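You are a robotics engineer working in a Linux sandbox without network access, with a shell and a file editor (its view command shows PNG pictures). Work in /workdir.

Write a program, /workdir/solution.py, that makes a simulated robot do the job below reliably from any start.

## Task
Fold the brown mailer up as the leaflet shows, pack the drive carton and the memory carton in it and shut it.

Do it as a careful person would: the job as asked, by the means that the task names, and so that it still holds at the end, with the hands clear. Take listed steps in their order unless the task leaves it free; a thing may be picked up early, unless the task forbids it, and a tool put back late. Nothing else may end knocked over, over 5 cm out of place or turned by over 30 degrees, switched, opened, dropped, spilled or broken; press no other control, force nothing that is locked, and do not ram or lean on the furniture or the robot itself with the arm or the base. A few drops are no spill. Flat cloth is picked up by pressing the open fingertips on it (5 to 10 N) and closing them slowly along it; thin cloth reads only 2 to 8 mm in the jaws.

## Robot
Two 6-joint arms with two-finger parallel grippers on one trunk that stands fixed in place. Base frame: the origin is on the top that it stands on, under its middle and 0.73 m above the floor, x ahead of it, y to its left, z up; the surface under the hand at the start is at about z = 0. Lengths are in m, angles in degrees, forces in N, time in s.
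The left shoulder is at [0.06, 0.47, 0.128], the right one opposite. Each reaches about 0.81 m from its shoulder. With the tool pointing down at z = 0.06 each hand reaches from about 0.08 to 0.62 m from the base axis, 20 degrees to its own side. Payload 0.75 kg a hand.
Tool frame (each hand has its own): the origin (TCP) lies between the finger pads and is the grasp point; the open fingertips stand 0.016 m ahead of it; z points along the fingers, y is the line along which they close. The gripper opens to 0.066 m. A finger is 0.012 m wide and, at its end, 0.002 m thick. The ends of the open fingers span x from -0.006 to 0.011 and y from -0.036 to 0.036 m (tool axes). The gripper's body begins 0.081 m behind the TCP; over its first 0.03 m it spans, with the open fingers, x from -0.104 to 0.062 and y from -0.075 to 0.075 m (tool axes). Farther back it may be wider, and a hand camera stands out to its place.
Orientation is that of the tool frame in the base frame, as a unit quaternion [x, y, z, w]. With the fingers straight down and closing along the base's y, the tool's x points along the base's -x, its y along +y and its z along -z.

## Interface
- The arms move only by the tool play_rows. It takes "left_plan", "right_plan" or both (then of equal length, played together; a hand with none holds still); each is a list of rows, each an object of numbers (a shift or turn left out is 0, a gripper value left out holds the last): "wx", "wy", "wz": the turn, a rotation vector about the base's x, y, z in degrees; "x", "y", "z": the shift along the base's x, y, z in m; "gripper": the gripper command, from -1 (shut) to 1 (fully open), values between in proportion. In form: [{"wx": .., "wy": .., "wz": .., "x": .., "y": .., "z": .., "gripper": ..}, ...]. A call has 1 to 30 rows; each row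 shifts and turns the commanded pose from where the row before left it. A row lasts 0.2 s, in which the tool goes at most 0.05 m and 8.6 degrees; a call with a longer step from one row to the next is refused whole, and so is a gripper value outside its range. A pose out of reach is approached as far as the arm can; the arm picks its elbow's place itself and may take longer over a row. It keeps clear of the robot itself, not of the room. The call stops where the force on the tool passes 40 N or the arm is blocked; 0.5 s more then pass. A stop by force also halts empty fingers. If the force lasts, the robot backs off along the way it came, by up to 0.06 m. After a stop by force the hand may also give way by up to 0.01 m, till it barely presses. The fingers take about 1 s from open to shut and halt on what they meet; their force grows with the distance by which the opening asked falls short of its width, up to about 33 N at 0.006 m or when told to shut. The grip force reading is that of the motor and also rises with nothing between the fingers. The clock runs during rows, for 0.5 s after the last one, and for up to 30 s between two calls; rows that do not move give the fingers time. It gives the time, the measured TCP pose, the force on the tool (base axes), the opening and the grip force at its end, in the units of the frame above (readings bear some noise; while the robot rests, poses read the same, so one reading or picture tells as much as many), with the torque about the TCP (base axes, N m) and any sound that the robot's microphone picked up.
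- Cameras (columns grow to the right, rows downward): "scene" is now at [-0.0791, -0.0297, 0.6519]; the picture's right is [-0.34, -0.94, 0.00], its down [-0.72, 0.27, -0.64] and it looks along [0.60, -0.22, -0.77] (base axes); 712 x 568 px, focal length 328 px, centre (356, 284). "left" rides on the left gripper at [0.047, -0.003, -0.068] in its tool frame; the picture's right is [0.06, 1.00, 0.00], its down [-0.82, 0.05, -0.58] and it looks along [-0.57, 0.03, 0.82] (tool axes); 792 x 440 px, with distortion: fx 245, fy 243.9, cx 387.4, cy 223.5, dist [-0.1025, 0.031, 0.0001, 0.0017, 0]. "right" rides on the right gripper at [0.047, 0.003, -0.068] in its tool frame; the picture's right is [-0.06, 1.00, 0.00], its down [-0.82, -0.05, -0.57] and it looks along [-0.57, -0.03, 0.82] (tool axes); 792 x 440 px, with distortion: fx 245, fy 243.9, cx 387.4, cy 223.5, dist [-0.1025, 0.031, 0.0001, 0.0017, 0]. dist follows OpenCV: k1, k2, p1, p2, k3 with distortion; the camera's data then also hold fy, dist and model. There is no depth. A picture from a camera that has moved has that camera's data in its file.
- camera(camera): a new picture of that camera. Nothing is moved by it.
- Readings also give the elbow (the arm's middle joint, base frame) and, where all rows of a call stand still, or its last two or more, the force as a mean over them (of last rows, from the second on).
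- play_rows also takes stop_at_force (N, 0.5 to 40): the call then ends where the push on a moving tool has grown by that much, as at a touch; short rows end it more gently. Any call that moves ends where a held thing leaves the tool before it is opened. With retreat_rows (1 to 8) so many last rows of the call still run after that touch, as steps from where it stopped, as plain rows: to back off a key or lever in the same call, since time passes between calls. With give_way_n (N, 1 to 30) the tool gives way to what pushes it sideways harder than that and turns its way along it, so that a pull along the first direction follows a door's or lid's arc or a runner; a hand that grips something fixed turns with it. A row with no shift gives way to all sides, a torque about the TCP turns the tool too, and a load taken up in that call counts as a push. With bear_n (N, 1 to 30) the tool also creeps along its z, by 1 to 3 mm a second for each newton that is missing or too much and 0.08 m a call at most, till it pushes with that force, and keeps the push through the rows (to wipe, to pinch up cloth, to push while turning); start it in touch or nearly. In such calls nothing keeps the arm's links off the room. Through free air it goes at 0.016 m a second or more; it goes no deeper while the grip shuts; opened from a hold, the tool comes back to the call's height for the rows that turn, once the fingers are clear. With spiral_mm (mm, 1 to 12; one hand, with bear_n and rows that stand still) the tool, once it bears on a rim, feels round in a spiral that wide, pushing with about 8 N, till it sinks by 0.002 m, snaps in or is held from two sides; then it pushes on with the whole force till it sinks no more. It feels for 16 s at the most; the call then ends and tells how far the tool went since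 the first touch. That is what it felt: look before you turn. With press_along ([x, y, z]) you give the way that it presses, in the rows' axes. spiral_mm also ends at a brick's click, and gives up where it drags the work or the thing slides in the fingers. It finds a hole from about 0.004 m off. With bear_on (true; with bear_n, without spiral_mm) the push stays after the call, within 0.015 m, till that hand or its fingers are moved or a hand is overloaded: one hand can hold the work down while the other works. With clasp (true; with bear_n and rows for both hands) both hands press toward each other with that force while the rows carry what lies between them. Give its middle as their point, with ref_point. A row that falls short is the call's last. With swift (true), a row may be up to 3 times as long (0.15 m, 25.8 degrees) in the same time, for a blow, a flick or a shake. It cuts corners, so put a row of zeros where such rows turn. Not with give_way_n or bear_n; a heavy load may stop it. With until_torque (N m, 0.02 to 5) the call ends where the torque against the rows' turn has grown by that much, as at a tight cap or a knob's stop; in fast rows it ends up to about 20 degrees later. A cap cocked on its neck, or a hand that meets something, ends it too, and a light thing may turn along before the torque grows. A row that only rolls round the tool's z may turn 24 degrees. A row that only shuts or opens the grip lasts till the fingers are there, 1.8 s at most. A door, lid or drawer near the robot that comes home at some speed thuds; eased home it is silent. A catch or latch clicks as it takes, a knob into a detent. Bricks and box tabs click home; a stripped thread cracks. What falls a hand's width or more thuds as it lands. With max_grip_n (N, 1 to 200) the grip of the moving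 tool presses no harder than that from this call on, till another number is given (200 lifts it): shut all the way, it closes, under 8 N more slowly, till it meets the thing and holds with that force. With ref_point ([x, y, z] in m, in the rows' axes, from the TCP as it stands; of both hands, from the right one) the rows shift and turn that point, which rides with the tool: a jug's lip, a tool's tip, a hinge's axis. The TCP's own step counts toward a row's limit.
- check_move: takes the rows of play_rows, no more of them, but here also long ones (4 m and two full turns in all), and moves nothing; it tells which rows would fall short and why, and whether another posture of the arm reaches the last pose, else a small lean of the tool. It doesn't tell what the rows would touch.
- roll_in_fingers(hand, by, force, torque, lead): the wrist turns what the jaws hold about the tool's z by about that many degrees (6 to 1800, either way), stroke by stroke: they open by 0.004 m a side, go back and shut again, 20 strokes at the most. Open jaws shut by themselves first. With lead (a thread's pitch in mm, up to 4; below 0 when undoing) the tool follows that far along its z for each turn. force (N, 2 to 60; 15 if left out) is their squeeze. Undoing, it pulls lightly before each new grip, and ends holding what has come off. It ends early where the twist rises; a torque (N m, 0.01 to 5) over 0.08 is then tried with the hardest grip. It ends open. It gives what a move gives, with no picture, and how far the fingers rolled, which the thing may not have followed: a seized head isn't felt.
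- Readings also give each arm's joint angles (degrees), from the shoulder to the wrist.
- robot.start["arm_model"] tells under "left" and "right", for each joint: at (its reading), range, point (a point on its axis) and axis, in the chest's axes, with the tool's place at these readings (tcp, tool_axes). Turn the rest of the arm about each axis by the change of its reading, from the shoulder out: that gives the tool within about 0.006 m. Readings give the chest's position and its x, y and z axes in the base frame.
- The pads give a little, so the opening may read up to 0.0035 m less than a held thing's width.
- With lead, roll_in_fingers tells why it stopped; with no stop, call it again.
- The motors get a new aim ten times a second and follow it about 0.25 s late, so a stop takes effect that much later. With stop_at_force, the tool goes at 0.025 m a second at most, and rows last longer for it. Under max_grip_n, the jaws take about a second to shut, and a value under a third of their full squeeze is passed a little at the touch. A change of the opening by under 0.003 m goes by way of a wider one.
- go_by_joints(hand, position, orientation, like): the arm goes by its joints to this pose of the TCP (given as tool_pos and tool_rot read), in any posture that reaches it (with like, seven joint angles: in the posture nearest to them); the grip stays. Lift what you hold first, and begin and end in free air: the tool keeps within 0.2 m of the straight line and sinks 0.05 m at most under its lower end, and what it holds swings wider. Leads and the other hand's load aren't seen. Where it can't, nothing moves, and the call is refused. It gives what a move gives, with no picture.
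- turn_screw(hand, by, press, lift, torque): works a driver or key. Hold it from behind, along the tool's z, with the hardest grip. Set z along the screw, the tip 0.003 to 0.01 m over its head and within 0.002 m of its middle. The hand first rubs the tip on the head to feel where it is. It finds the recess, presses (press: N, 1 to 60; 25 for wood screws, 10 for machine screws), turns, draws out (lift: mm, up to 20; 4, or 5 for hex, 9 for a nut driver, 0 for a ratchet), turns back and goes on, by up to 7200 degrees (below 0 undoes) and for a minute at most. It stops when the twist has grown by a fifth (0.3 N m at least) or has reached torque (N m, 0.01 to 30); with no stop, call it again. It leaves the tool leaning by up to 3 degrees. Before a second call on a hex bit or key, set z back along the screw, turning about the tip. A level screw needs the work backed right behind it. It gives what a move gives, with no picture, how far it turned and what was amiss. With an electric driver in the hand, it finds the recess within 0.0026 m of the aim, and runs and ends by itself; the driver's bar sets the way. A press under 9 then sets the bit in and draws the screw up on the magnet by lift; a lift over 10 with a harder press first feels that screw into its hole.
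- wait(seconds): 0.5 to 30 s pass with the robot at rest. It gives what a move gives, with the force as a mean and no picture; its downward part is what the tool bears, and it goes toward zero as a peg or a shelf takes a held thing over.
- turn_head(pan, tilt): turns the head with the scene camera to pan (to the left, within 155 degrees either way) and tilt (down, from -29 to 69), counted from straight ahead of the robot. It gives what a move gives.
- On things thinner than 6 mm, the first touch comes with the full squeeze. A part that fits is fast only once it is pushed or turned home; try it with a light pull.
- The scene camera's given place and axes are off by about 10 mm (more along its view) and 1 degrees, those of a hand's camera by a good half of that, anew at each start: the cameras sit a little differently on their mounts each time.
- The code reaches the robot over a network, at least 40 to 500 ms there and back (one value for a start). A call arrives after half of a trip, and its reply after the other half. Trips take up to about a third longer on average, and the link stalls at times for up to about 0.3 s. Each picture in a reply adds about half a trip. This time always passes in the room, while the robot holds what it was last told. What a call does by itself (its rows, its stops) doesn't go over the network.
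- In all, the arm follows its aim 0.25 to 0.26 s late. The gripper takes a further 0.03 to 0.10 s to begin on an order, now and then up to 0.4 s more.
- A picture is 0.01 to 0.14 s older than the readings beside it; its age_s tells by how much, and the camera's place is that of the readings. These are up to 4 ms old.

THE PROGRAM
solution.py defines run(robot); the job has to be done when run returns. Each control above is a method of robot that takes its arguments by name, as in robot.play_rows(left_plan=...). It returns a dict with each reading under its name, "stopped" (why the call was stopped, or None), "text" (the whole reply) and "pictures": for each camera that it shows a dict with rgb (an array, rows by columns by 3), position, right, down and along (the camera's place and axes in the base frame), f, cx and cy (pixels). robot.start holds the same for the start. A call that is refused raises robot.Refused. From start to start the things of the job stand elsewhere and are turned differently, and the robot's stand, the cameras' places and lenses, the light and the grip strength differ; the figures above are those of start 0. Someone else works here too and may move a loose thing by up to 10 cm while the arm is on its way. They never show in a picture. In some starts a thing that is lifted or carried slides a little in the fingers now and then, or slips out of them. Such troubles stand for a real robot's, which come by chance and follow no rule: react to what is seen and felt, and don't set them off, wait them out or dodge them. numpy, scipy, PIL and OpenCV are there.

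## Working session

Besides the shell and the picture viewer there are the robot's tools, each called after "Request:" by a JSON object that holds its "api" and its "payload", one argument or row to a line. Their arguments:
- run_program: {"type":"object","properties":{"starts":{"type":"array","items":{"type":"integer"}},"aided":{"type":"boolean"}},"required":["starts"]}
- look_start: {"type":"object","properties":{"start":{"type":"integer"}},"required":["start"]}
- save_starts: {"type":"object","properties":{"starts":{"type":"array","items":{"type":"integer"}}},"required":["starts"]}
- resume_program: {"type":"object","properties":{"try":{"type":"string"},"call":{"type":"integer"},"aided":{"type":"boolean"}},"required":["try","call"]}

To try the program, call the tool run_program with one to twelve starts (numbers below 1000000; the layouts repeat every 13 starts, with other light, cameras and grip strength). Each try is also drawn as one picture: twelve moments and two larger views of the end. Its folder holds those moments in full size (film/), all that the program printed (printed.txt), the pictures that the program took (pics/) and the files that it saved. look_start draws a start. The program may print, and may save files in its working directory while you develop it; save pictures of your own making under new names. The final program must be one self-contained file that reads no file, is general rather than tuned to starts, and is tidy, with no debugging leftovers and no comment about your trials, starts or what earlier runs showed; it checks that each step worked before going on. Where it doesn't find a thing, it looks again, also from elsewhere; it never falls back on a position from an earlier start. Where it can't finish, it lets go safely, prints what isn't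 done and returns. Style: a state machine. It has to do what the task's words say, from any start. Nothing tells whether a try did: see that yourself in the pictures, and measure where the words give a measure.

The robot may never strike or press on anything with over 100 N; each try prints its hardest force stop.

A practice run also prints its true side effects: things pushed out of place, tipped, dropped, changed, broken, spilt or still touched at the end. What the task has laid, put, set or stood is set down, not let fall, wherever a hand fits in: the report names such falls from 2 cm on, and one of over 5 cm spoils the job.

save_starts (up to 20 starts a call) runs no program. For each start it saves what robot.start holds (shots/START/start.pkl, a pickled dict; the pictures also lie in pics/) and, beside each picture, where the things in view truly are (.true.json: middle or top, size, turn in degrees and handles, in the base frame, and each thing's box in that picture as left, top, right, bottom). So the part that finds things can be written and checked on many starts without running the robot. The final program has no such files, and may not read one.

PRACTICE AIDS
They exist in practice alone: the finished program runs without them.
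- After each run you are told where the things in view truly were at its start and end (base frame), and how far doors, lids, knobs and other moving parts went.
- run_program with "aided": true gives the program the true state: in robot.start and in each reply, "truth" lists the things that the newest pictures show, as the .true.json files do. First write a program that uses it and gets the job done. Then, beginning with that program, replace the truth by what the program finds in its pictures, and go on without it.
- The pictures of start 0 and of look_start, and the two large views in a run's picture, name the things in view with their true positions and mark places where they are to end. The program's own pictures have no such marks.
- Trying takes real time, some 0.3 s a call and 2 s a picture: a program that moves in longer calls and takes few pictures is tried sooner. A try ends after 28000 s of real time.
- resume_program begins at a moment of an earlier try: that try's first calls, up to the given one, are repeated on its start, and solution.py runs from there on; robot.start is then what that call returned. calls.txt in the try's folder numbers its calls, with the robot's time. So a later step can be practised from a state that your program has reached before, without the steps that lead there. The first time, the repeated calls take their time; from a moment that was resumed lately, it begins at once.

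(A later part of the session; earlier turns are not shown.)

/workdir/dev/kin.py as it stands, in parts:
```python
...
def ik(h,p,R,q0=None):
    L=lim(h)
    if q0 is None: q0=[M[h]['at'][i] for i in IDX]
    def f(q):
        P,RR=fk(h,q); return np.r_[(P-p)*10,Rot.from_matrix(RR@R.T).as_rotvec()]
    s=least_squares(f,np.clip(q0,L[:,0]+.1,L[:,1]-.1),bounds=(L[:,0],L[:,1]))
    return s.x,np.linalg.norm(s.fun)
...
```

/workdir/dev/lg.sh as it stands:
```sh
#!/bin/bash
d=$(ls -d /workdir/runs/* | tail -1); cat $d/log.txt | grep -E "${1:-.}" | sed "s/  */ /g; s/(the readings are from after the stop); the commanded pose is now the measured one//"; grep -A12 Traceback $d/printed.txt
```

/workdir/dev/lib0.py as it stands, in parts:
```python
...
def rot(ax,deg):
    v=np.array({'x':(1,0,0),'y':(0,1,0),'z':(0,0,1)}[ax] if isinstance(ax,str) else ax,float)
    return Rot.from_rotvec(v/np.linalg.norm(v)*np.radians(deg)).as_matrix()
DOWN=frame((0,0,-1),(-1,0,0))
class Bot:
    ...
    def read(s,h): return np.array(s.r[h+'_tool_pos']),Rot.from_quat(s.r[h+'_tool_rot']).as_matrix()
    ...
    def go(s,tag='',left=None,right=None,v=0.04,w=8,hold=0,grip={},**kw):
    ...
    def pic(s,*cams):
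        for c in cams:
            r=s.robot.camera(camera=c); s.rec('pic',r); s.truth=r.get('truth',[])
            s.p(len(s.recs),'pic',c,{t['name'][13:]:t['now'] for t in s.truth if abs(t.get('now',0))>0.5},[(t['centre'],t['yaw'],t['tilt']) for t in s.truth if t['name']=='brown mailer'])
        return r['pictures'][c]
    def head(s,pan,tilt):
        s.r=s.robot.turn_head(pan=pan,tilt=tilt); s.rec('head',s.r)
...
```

Request:
{"api": "run_program", "payload": {
  "starts": [8],
  "aided": true
}}

```text
start 8: the program ran to its end; ended at 167 s after 33 calls; force stops 0; side effects: mailer is still touched; picture: runs/010_start8/film.png
truly, at the start (base frame, m): brown mailer middle [0.331, 0.002, 0.002], turned 82.0 degrees; drive carton middle [0.315, -0.391, 0.013], turned 81.0 degrees; brown mailer inside top [0.327, 0.003, 0.003], turned 82.0 degrees; memory carton middle [0.216, -0.375, 0.013], turned 81.0 degrees; order tray middle [0.266, -0.383, 0.006], turned 81.0 degrees; brown mailer right inner wall middle [0.357, 0.2, 0.002], turned to 0.0 degrees (shut 90.0, open 0.0); brown mailer left inner wall middle [0.304, -0.195, 0.002], turned to 0.0 degrees (shut 90.0, open 0.0); brown mailer left wall top middle [0.309, -0.161, 0.002], turned to 0.0 degrees (shut 90.0, open 0.0); brown mailer right wall top middle [0.353, 0.166, 0.002], turned to 0.0 degrees (shut 90.0, open 0.0); brown mailer left outer wall middle [0.313, -0.127, 0.002], turned to -0.0 degrees (shut 90.0, open 0.0); brown mailer right outer wall middle [0.348, 0.131, 0.002], turned to -0.0 degrees (shut 90.0, open 0.0); brown mailer left front ear middle [0.403, -0.13, 0.002], turned to -0.0 degrees (shut 90.0, open 0.0); brown mailer right front ear middle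 [0.435, 0.11, 0.002], turned to -0.0 degrees (shut 90.0, open 0.0); brown mailer right back ear middle [0.259, 0.134, 0.002], turned to 0.0 degrees (shut 90.0, open 0.0); brown mailer left back ear middle [0.226, -0.106, 0.002], turned to 0.0 degrees (shut 90.0, open 0.0)
truly, at the end (base frame, m): brown mailer middle [0.333, -0.01, 0.002], turned 83.0 degrees; drive carton middle [0.315, -0.391, 0.013], turned 81.0 degrees; brown mailer inside top [0.329, -0.01, 0.003], turned 83.0 degrees; memory carton middle [0.216, -0.375, 0.013], turned 81.0 degrees; brown mailer left inner wall middle [0.313, -0.166, 0.083], turned to -1.2 degrees (shut 90.0, open 0.0); brown mailer right outer wall middle [0.35, 0.119, 0.002], turned to 0.1 degrees (shut 90.0, open 0.0); brown mailer left wall top middle [0.316, -0.143, 0.057], turned to -9.2 degrees (shut 90.0, open 0.0); brown mailer right wall top middle [0.354, 0.153, 0.002], turned to -0.0 degrees (shut 90.0, open 0.0); brown mailer right front ear middle [0.437, 0.099, 0.002], turned to 0.0 degrees (shut 90.0, open 0.0); brown mailer right back ear middle [0.26, 0.121, 0.002], turned to 0.0 degrees (shut 90.0, open 0.0); brown mailer left outer wall middle [0.319, -0.125, 0.028], turned to 57.7 degrees (shut 90.0, open 0.0); brown mailer right inner wall middle [0.359, 0.187, 0.002], turned to -0.0 degrees (shut 90.0, open 0.0); brown mailer front wall middle [0.423, -0.022, 0.002], turned to 0.0 degrees (shut 90.0, open 0.0); brown mailer back wall middle [0.243, 0.001, 0.002], turned to 0.0 degrees (shut 90.0, open 0.0); brown mailer left back ear middle [0.23, -0.119, 0.002], turned to 0.0 degrees (shut 90.0, open 0.0); brown mailer left front ear middle [0.407, -0.142, 0.002], turned to -0.0 degrees (shut 90.0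, open 0.0)
truly, parts that move: brown mailer right inner wall turns from 90 (shut) to 0 (open) degrees: 0 at the start, 0 to 0 on the way, -0 at the end; brown mailer left inner wall turns from 90 (shut) to 0 (open) degrees: 0 at the start, -14.6 to 7.3 on the way, -1.2 at the end; brown mailer left wall top turns from 90 (shut) to 0 (open) degrees: 0 at the start, -24.9 to 8.2 on the way, -9.2 at the end; brown mailer right wall top turns from 90 (shut) to 0 (open) degrees: 0 at the start, 0 to 0 on the way, -0 at the end; brown mailer left outer wall turns from 90 (shut) to 0 (open) degrees: -0 at the start, -0 to 142.2 on the way, 57.7 at the end; brown mailer right outer wall turns from 90 (shut) to 0 (open) degrees: -0 at the start, -0 to 0.1 on the way, 0.1 at the end; brown mailer left front ear turns from 90 (shut) to 0 (open) degrees: -0 at the start, -0 to -0 on the way, -0 at the end; brown mailer right front ear turns from 90 (shut) to 0 (open) degrees: -0 at the start, -0 to -0 on the way, 0 at the end
```

```bash
cd /workdir; dev/lg.sh 'pic|arc'
```

```text
9 arc right pos [ 0.3196 -0.0974 0.0906] err mm [-0.8 -5.7 -3.5] deg [-0.9 -0. -0.5] F [-10.0, -12.5, -0.3] op 0.0661 
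10 pic scene {'left inner wall': 1.0, 'left wall top': 1.0, 'left outer wall': 84.4} [([0.333, -0.009, 0.002], 83.0, 0)]
11 arc right pos [ 0.3026 -0.2294 0.0893] err mm [ 1. 1. -4.8] deg [-0.7 0.5 -0.2] F [11.5, 8.7, -4.8] op 0.0661 
12 pic scene {'left inner wall': 0.8, 'left wall top': 0.7, 'left outer wall': 39.8} [([0.333, -0.009, 0.002], 83.0, 0)]
13 pic scene {'left inner wall': 0.8, 'left wall top': 0.7, 'left outer wall': 39.7} [([0.333, -0.01, 0.002], 83.0, 0)]
14 arc right pos [ 0.3229 -0.0718 0.0839] err mm [-1.1 -7.4 -2.8] deg [-1. 0.2 -0.4] F [-8.2, -14.0, 1.1] op 0.0661 
15 pic scene {'left inner wall': -1.8, 'left wall top': -2.2, 'left outer wall': 113.8} [([0.333, -0.01, 0.002], 83.0, 0)]
16 arc right pos [ 0.305 -0.2104 0.0889] err mm [ 0.7 0.2 -5.2] deg [-0.9 0.5 -0.3] F [11.9, 8.3, -2.5] op 0.0661 
17 pic scene {'left inner wall': -0.6, 'left outer wall': 53.8} [([0.333, -0.01, 0.002], 83.0, 0)]
18 pic scene {'left inner wall': -0.6, 'left outer wall': 53.3} [([0.333, -0.01, 0.002], 83.0, 0)]
19 arc right pos [ 0.3208 -0.0691 0.0833] err mm [-3.2 -4.7 -3.4] deg [-1. 0.3 -0.3] F [-8.7, -14.2, 2.4] op 0.0661 
20 pic scene {'left inner wall': -4.8, 'left wall top': -5.4, 'left outer wall': 116.7} [([0.333, -0.01, 0.002], 83.0, 0)]
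21 arc right pos [ 0.3049 -0.2116 0.0905] err mm [ 0.6 -1. -3.6] deg [-0.9 0.5 -0.3] F [11.4, 9.4, -3.3] op 0.0661 
22 pic scene {'left inner wall': -1.2, 'left wall top': -1.1, 'left outer wall': 54.4} [([0.333, -0.01, 0.002], 83.0, 0)]
23 arc right pos [ 0.3235 -0.0525 0.0681] err mm [-3.2 -8. 1.5] deg [-0.7 0.4 -0.3] F [-14.2, -26.1, 15.5] op 0.0661 
24 pic scene {'left inner wall': -14.6, 'left wall top': -24.9, 'left outer wall': 142.2} [([0.333, -0.01, 0.002], 83.0, 0)]
25 arc right pos [ 0.3065 -0.2103 0.0884] err mm [ 2.2 0.3 -5.7] deg [-0.9 0.7 -0.4] F [12.3, 8.9, -3.8] op 0.0661 
26 pic scene {'left inner wall': -1.2, 'left wall top': -9.3, 'left outer wall': 58.1} [([0.334, -0.01, 0.002], 83.0, 0)]
27 pic scene {'left inner wall': -1.2, 'left wall top': -9.2, 'left outer wall': 57.7} [([0.333, -0.01, 0.002], 83.0, 0)]
28 pic scene {'left inner wall': -1.2, 'left wall top': -9.2, 'left outer wall': 57.7} [([0.333, -0.01, 0.002], 83.0, 0)]
```

```bash
cd /workdir/dev
python3 - <<'EOF'
import cv2,numpy as np
out=[]
for f in ['../runs/005_start8/pics/014_right.png','../runs/005_start8/pics/034_left.png','../runs/005_start8/pics/003_scene.png','../shots/5/pics/000_scene.png']:
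    im=cv2.imread(f).astype(np.float32); 
    if im.shape[0]>500: im=im[128:,:]; im=np.pad(im,((0,0),(0,80),(0,0)))
    im=cv2.GaussianBlur(im,(0,0),0.8)+2
    b,g,r=np.log(im).transpose(2,0,1)
    c=b-g; m=np.median(c[(r-b>0.3)])
    out.append(np.hstack([np.clip((c-m)*600+128,0,255),np.clip((g-cv2.GaussianBlur(g,(0,0),5))*1200+128,0,255)]))
cv2.imwrite('../pics/a.png',np.vstack(out))
EOF
```

```text
[ WARN:0@0.272] global loadsave.cpp:1063 imwrite_ Unsupported depth image for selected encoder is fallbacked to CV_8U.
```

View /workdir/pics/a.png

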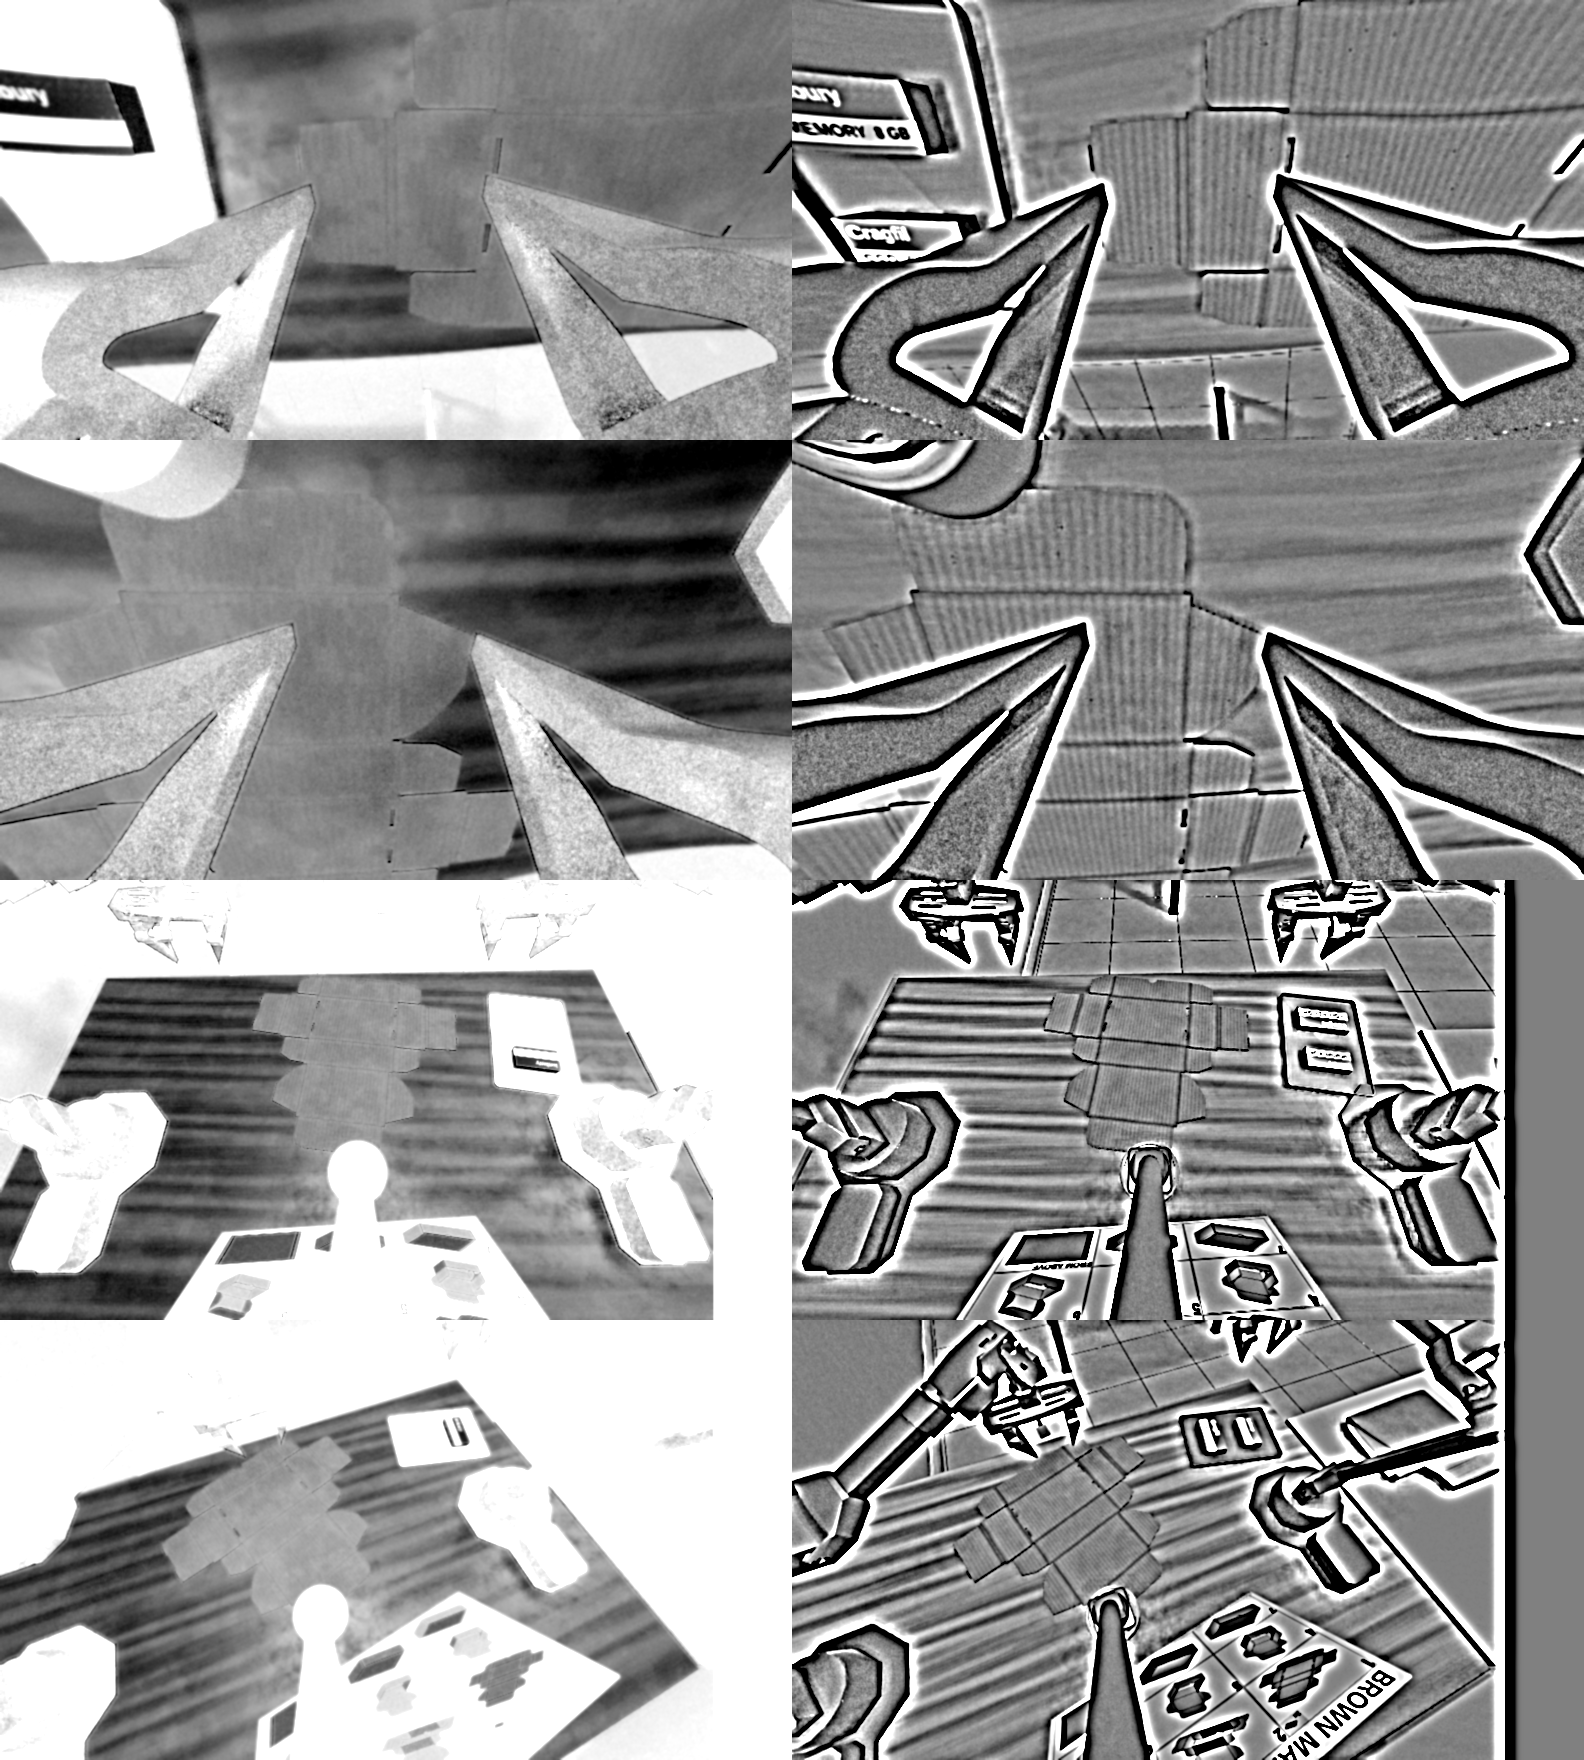

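```bash
cd /workdir/dev; cat > fit0.py <<'EOF'
import numpy as np,cv2,json,glob,pickle
from scipy.spatial.transform import Rotation as Rot
from scipy.optimize import least_squares
from scipy.ndimage import map_coordinates
np.set_printoptions(precision=4,suppress=True,linewidth=200)
def load(f):
    c=json.load(open(f[:-4]+'.json')); c['rgb']=cv2.imread(f)[...,::-1].copy(); return c
def pose_of(c):
    R=np.c_[c['right'],c['down'],c['along']]; u,_,v=np.linalg.svd(R); return np.array(c['position']),u@v
def project(c,pose,P):
    d=(P-pose[0])@pose[1]; z=np.maximum(d[...,2],1e-3); x=d[...,0]/z; y=d[...,1]/z
    if 'dist' in c:
        k1,k2,p1,p2,k3=c['dist']; r=np.minimum(x*x+y*y,6); s=1+k1*r+k2*r*r+k3*r**3
        x,y=x*s+2*p1*x*y+p2*(r+2*x*x),y*s+p1*(r+2*y*y)+2*p2*x*y
    return np.stack([c['f']*x+c['cx'],c.get('fy',c['f'])*y+c['cy']],-1)
def sym(l): return l+[[(x,-y) for x,y in p] for p in l]
CRE=[[(.059,-.147),(.059,.147)],[(-.059,-.147),(-.059,.147)],[(-.122,-.087),(-.122,.087)],[(-.2363,-.084),(-.2363,.084)]]+sym([[(-.057,.098),(.057,.098)],[(-.055,.1645),(.055,.1645)],[(.062,.095),(.12,.095)],[(-.062,.095),(-.12,.095)],[(-.124,.0868),(-.232,.0868)]])
CRE[0]=[(.059,-.095),(.059,.095)];CRE[1]=[(-.059,-.095),(-.059,.095)]
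def pieces(lines,step=.015,z=.003):
    out=[]
    for l in lines:
        for a,b in zip(l[:-1],l[1:]):
            a=np.array([*a,z]);b=np.array([*b,z]); n=max(1,int(round(np.linalg.norm(b-a)/step)))
            out+=[(a+(b-a)*i/n,a+(b-a)*(i+1)/n) for i in range(n)]
    return np.array(out)
def prep(c):
    im=c['rgb'].astype(np.float32)+2; L=np.log(cv2.GaussianBlur(im[...,1]+im[...,0],(0,0),.6))
    s=cv2.GaussianBlur(im,(0,0),1.5); warm=(np.log(s[...,0]/s[...,2])>.25)&(s[...,0]>70)
    ok=cv2.erode(warm.astype(np.uint8),np.ones((5,5),np.uint8))
    return L,ok
def rect(c,pose,img,xr=(-.33,.16),yr=(-.27,.27),res=.001,z=.003):
    X,Y=np.meshgrid(np.arange(xr[1],xr[0],-res),np.arange(yr[1],yr[0],-res),indexing='ij')
    P=np.stack([X,Y,X*0+z],-1); uv=project(c,pose,P).astype(np.float32); uv[((P-pose[0])@pose[1])[...,2]<.02]=-10
    return cv2.remap(img,uv[...,0],uv[...,1],cv2.INTER_LINEAR)
def moved(pose,d): return pose[0]+d[:3],Rot.from_rotvec(d[3:]).as_matrix()@pose[1]
def measure(c,pose,S,L,ok,rng):
    t=np.linspace(.05,.95,10)[None,:,None]; uv=project(c,pose,S[:,:1]*(1-t)+S[:,1:]*t)
    d=uv[:,-1]-uv[:,0]; ln=np.linalg.norm(d,axis=1); n=np.c_[-d[:,1],d[:,0]]/ln[:,None].clip(1e-6)
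    off=np.arange(-rng-3,rng+3.01,.5); pts=uv[:,:,None,:]+n[:,None,None,:]*off[None,None,:,None]
    pr=map_coordinates(L,[pts[...,1],pts[...,0]],order=1).mean(1); good=map_coordinates(ok,[pts[...,1],pts[...,0]],order=0).min(1)
    r=(pr[:,12:]+pr[:,:-12])/2-pr[:,6:-6]-.3*abs(pr[:,12:]-pr[:,:-12]); r[(good[:,12:]*good[:,:-12])==0]=-1
    k=r.argmax(1); i=np.arange(len(k)); kk=k.clip(1,r.shape[1]-2); a,b,e=r[i,kk-1],r[i,kk],r[i,kk+1]
    o=off[6:-6][kk]+.5*(.5*(a-e)/np.minimum(a-2*b+e,-1e-6)).clip(-1,1)
    use=(k==kk)&(b>.012)&(a>-1)&(e>-1)&(ln>3)
    return use,uv.mean(1)+n*o[:,None],n
def fit(c,pose,S,rngs=(10,6,4,3,2)):
    L,ok=prep(c); p0=pose
    for rng in rngs:
        use,m,n=measure(c,pose,S,L,ok,rng); mid=S[use].mean(1)
        f=lambda d: np.r_[((project(c,moved(pose,d),mid)-m[use])*n[use]).sum(1),d[:3]*30,d[3:]*5]
        s=least_squares(f,np.zeros(6),loss='cauchy',f_scale=rng/4,x_scale=.01); pose=moved(pose,s.x)
    return pose,use.sum(),np.median(abs(s.fun[:-6]))
def coarse(c,pose,lines,rng=30):
    L,ok=prep(c); hp=np.clip(cv2.GaussianBlur(L,(0,0),3)-L,-.05,.05)*cv2.erode(ok,np.ones((7,7),np.uint8))
    A=rect(c,pose,hp.astype(np.float32)); best=(-1,)
    for a in np.arange(-6,6.1,1.5):
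        T=np.zeros_like(A); cs,sn=np.cos(np.radians(a)),np.sin(np.radians(a))
        for l in lines:
            p=np.array(l)@[[cs,sn],[-sn,cs]]; cv2.polylines(T,[np.int32(np.c_[.27-p[:,1],.16-p[:,0]]*16000)],False,1,1,cv2.LINE_8,4)
        T=cv2.GaussianBlur(T,(0,0),1.2); r=cv2.matchTemplate(np.pad(A,rng),T,cv2.TM_CCORR); _,v,_,loc=cv2.minMaxLoc(r)
        if v>best[0]: best=(v,a,-(loc[1]-rng)*.001,-(loc[0]-rng)*.001)
    _,a,dx,dy=best; R=Rot.from_euler('z',-a,degrees=True).as_matrix()
    return R@(pose[0]-[dx,dy,0]),R@pose[1]
def inbox(pose,b):
    R=Rot.from_euler('z',-b[2],degrees=True).as_matrix(); return R@(pose[0]-[b[0],b[1],0]),R@pose[1]
if __name__=='__main__':
    S=pieces(CRE); acc=0;w=0
    for n in '003_scene 014_right 016_right 018_right 021_right 023_right 027_left 030_left 032_left 034_left 037_left'.split():
        c=load(f'../runs/005_start8/pics/{n}.png'); p0=inbox(pose_of(c),(.331,.002,-7.7))
        p,k,e=fit(c,coarse(c,p0,CRE),S)
        print(n,k,round(e,2),((p[0]-p0[0])*1e3).round(1),np.degrees(Rot.from_matrix(p[1]@p0[1].T).as_rotvec()).round(1))
        if 'scene' in n: continue
        L,ok=prep(c); hp=(L-cv2.GaussianBlur(L,(0,0),5)).astype(np.float32); ok=cv2.erode(ok,np.ones((15,15),np.uint8))
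        kw=dict(xr=(-.31,.14),yr=(-.25,.25),res=.00025)
        X,Y=np.meshgrid(np.arange(.14,-.31,-.00025),np.arange(.25,-.25,-.00025),indexing='ij')
        W=rect(c,p,ok.astype(np.float32),**kw)/((X-p[0][0])**2+(Y-p[0][1])**2+p[0][2]**2)**5
        acc=acc+W*rect(c,p,hp,**kw); w=w+W
    np.save('mos.npy',acc/(w+1e-9))
EOF
python3 fit0.py; python3 - <<'EOF'
import numpy as np,cv2
A=np.load('/workdir/dev/mos.npy'); im=np.clip(A*1100+150,0,255).astype(np.uint8); im=cv2.cvtColor(im,cv2.COLOR_GRAY2BGR)
for x in np.arange(-.3,.14,.02): r=int(round((.14-x)/.00025)); im[r,::8]=(0,0,255); cv2.putText(im,'%d'%round(x*1000),(960,r),0,.5,(255,0,0))
for y in np.arange(-.24,.25,.02): c=int(round((.25-y)/.00025)); im[::8,c]=(0,0,255); cv2.putText(im,'%d'%round(y*1000),(c,20),0,.5,(255,0,0))
cv2.imwrite('/workdir/pics/a.png',im)
EOF
```

```text
003_scene 108 0.13 [  4.9  -8.4 -16.9] [ 1.2 -0.7 -0.6]
014_right 33 0.21 [-0.2 -8.5 -9.8] [ 1.  -0.9  2.6]
016_right 48 0.31 [1.7 0.9 0. ] [-2.8 -0.3  2.9]
018_right 51 0.27 [ 0.6 -6.5 -0.5] [-0.7 -1.   2.6]
021_right 68 0.18 [ 2.  -6.3 -0.5] [-0.9 -0.9  2.6]
023_right 84 0.12 [ 0.1 -5.3 -0.1] [-1.  -1.1  2.2]
027_left 34 0.17 [  0.4  27.4 -22.4] [-7.1  1.3 -0.4]
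030_left 23 0.16 [-10.4  27.3  -3.7] [-2.2  3.4 -0.5]
032_left 42 0.27 [ 9.7 19.  -2.9] [-4.2  2.  -1.1]
034_left 47 0.3 [0.6 2.4 8.5] [ 3.3  2.3 -0.8]
037_left 83 0.21 [ 0.9  1.7 -6.3] [ 3.3  0.2 -0.5]
```

View /workdir/pics/a.png

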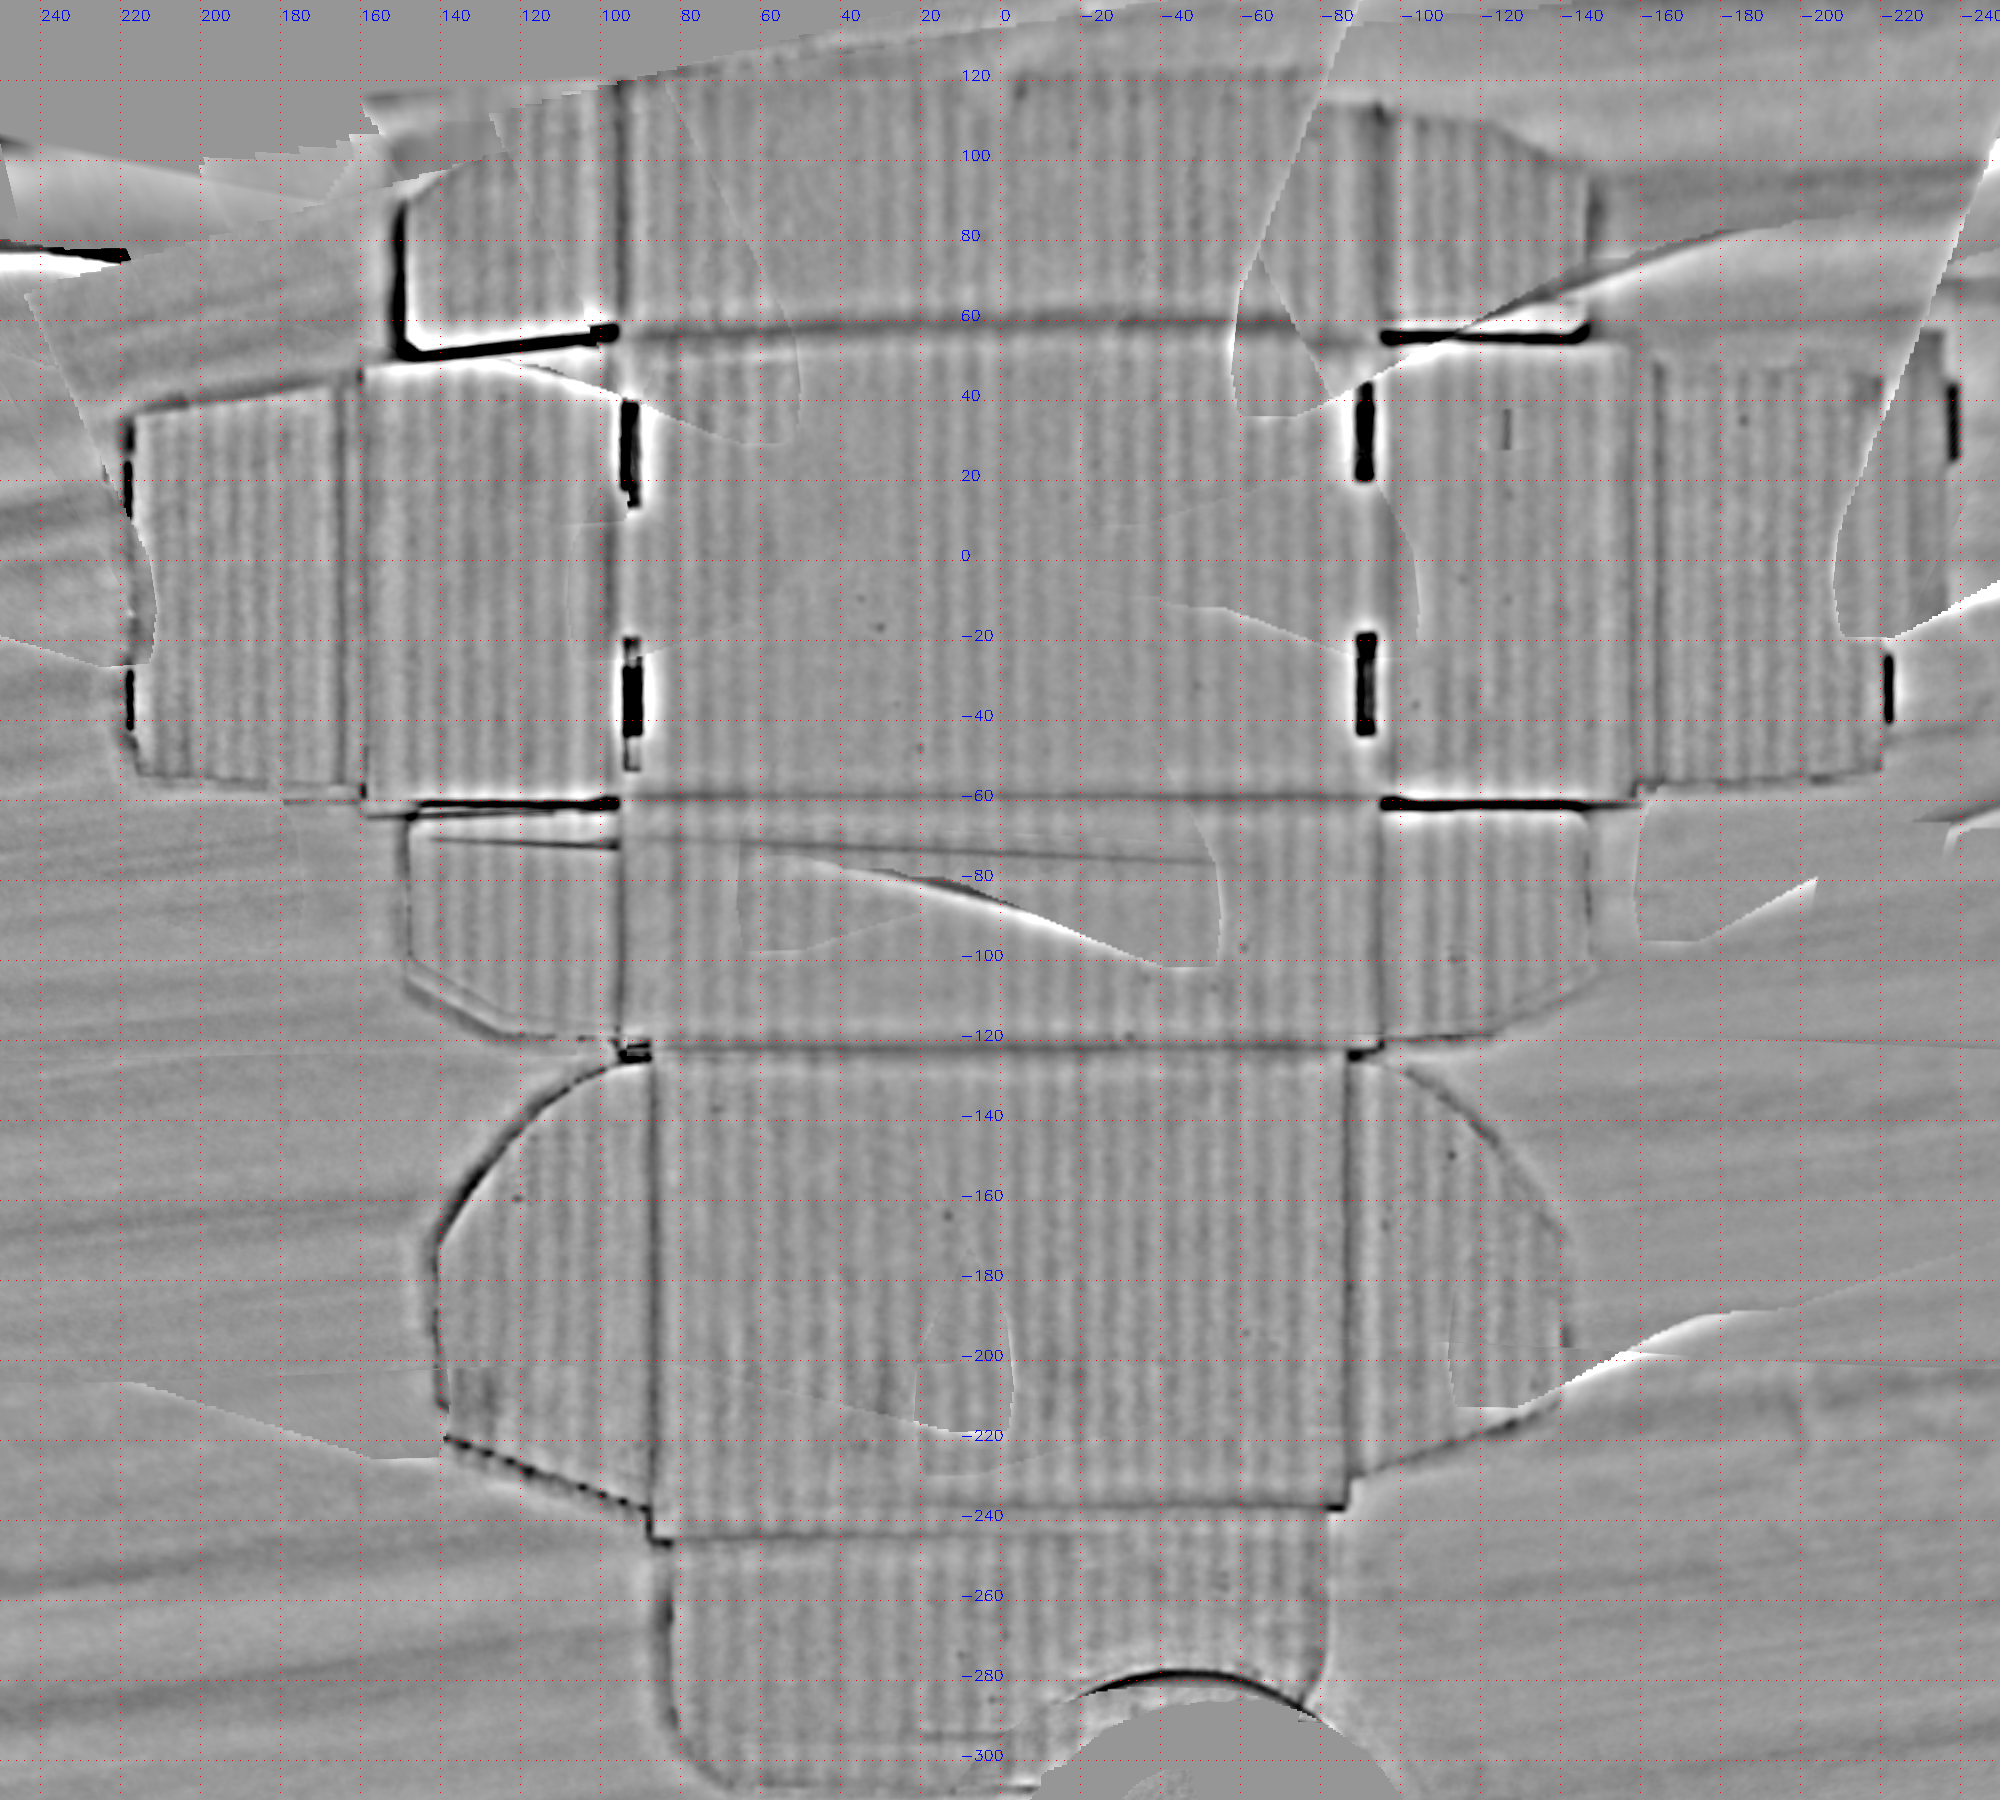

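```bash
cd /workdir/dev; cat > fit1.py <<'EOF'
from fit0 import *
OUT=sym([[(.122,.012),(.122,.095)],[(.120,.096),(.120,.124),(.105,.149),(.064,.149)],[(.0605,.096),(.0605,.149)],[(.056,.168),(.054,.230),(.044,.230)],[(.042,.2335),(.022,.2335)],[(.02,.230),(-.02,.230)],
 [(-.022,.2335),(-.042,.2335)],[(-.044,.230),(-.054,.230),(-.056,.168)],[(-.0605,.096),(-.0605,.149)],[(-.064,.149),(-.105,.149),(-.120,.124),(-.120,.096)],
 [(-.124,.092),(-.132,.111),(-.147,.127),(-.168,.141),(-.212,.141),(-.230,.088)],[(-.238,.082),(-.276,.082)],[(-.294,.064),(-.294,0)],[(.02,.0915),(.044,.0915)],[(-.02,.0915),(-.044,.0915)]])
if __name__=='__main__':
    S=pieces(CRE+OUT); ims=[]
    for n in '003_scene 014_right 016_right 018_right 021_right 023_right 027_left 030_left 032_left 034_left 037_left'.split():
        c=load(f'../runs/005_start8/pics/{n}.png'); p0=inbox(pose_of(c),(.331,.002,-7.7))
        p,k,e=fit(c,coarse(c,p0,CRE+OUT,40),S)
        print(n,k,round(e,2),((p[0]-p0[0])*1e3).round(1),np.degrees(Rot.from_matrix(p[1]@p0[1].T).as_rotvec()).round(1))
        if n[:3] in('003','014','021','023'):
            L,ok=prep(c); hp=(L-cv2.GaussianBlur(L,(0,0),4)).astype(np.float32)
            im=cv2.cvtColor(np.clip(rect(c,p,hp,xr=(-.31,.14),yr=(-.25,.0),res=.0005)*1100+150,0,255).astype(np.uint8),cv2.COLOR_GRAY2BGR)
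            for a,b in pieces(CRE+OUT,.004):
                u,v=int(round(-a[1]/.0005)),int(round((.14-a[0])/.0005))
                if u>=0: cv2.circle(im,(u,v),1,(0,0,255),-1)
            ims.append(im)
    cv2.imwrite('../pics/a.png',np.hstack(ims))
EOF
python3 fit1.py
```

```text
003_scene 187 0.19 [  8.5  -3.9 -11.7] [ 0.8 -0.2 -0.6]
014_right 44 0.28 [ 1.6 -6.7 -1.6] [-0.5 -0.5  2.8]
016_right 65 0.47 [ 1.6  0.6 -0. ] [-2.7 -0.3  2.6]
018_right 77 0.37 [ 2.3 -4.3  2.3] [-1.5 -0.3  2.5]
021_right 106 0.31 [ 2.2 -6.7 -0.2] [-0.8 -0.8  2.5]
023_right 123 0.31 [ 0.9 -6.6 -0.2] [-0.7 -0.9  2.2]
027_left 51 0.32 [ 6.6  1.5 -2.6] [ 3.2  3.  -1. ]
030_left 32 0.25 [-32.5  11.6  -0.1] [ 1.6 -2.1 -1.6]
032_left 81 0.45 [ 3.7  3.5 -2. ] [ 1.2 -0.  -0.9]
034_left 70 0.4 [1.  3.1 6.5] [ 3.1  2.1 -0.7]
037_left 119 0.37 [ 1.9  2.6 -6.3] [ 3.1  0.4 -0.6]
```

View /workdir/pics/a.png

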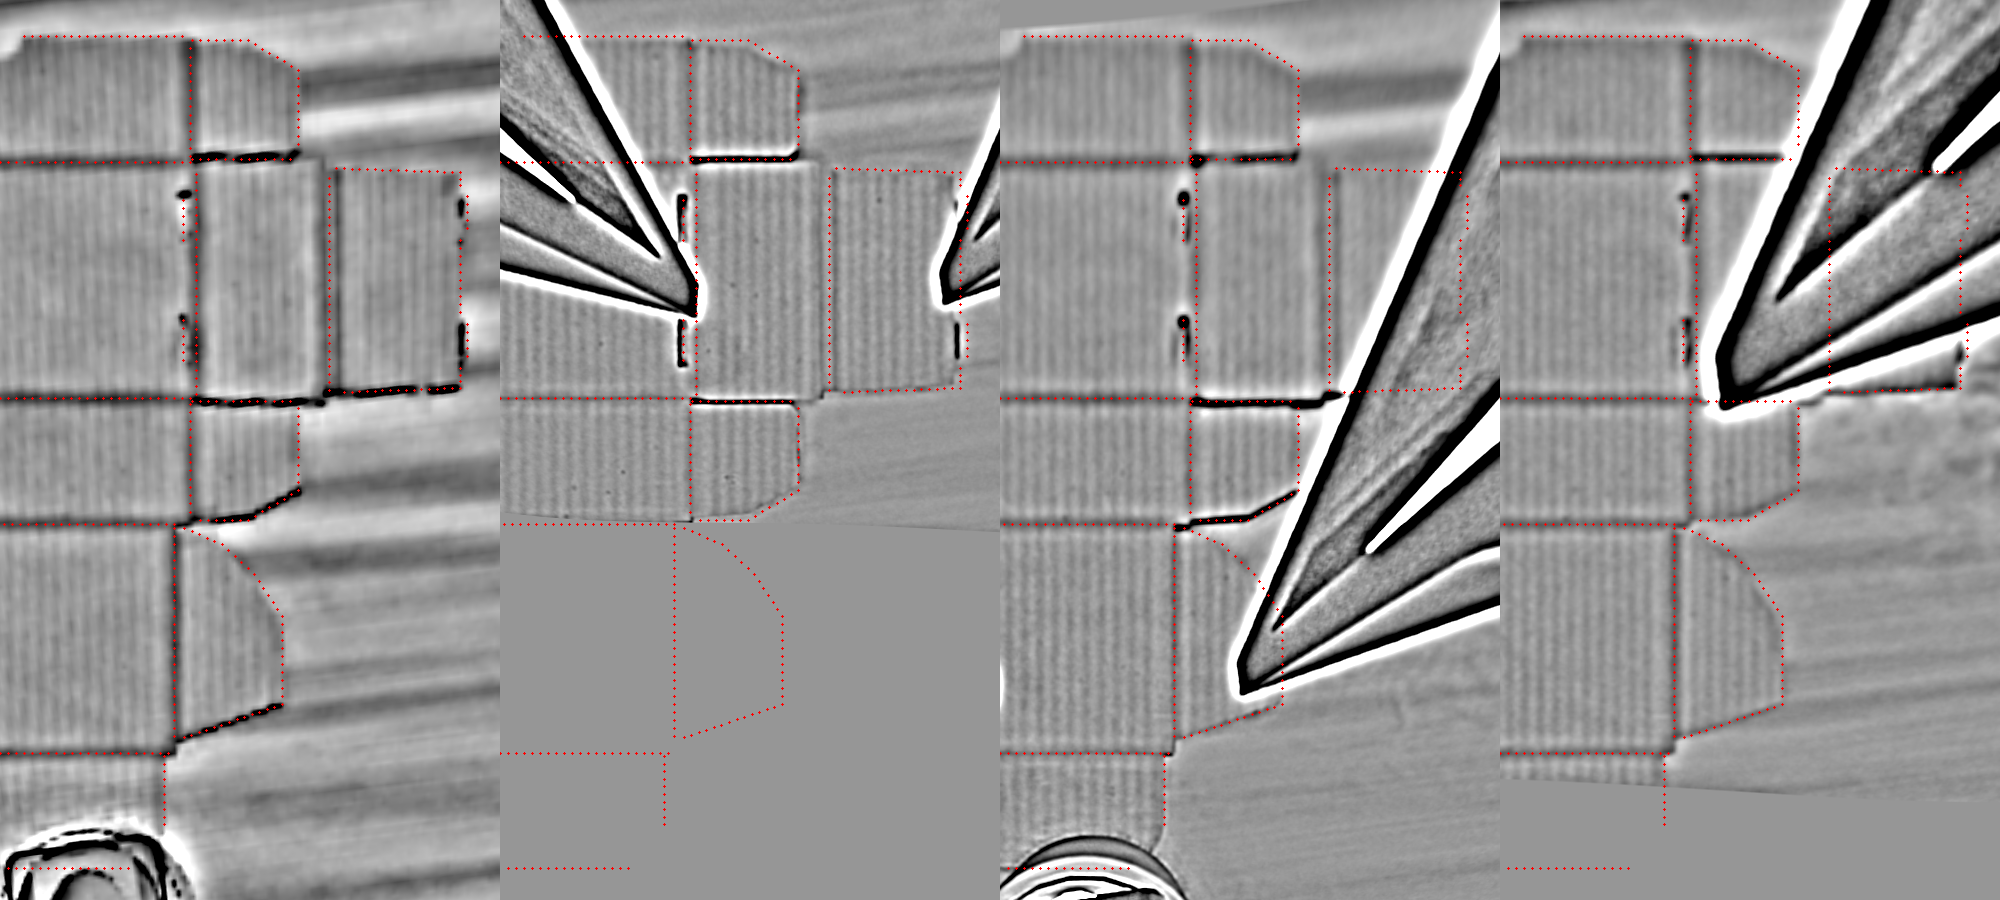

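```bash
cd /workdir/dev; cat > gen_cal.py <<'EOF'
from kin import *
exec(open('lib0.py').read())
rng=np.random.default_rng(1)
out={}
for h,sg in (('left',1),('right',-1)):
    L=[]; q0=np.array([50,10,90,0,80,50.]); 
    while len(L)<36:
        p=np.array([rng.uniform(.15,.36),sg*rng.uniform(.0,.2),rng.uniform(.09,.2)])
        R=Rot.from_rotvec(np.radians([rng.uniform(-45,10)*sg,rng.uniform(-10,45),0])).as_matrix()@rot('z',rng.uniform(-50,50))@DOWN
        if rng.random()<.35 and L: p=L[-1][0]+rng.normal(0,.012,3); R=L[-1][1]
        q,e=ik(h,p,R,q0)
        look=R@[-.4,0,.9]; c=p+R@[.047,0,-.068]; hit=c+look*(-c[2]/look[2])
        if e<1e-4 and q[2]>35 and 20<q[4]<115 and abs(q[3])<80 and .15<hit[0]<.36 and abs(hit[1])<.12 and p[2]>.08: L.append((p,R))
    out[h]=[(list(map(float,p)),list(map(float,Rot.from_matrix(R).as_quat()))) for p,R in L]
open('../solution.py','w').write(open('lib0.py').read()+f'''
P={out}
def run(robot):
    b=Bot(robot); b.head(0,60)
    b.go('a',left=((0.25,0.27,0.2),DOWN),right=((0.25,-0.27,0.2),DOWN)); b.pic('scene')
    for h in H:
        for i,(p,q) in enumerate(P[h]):
            b.go('m',**{{h:(p,Rot.from_quat(q).as_matrix())}},v=[0.04,0.015][i%2],w=[8,4][i%2]); b.pic(h)
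        for g in (0,-0.5,-1,1):
            b.go('g',grip={{h:g}},hold=5); b.pic(h)
        b.go('a',**{{h:((0.25,0.27 if h=='left' else -0.27,0.2),DOWN)}})
''')
EOF
python3 gen_cal.py
```

```text
(no output)
```

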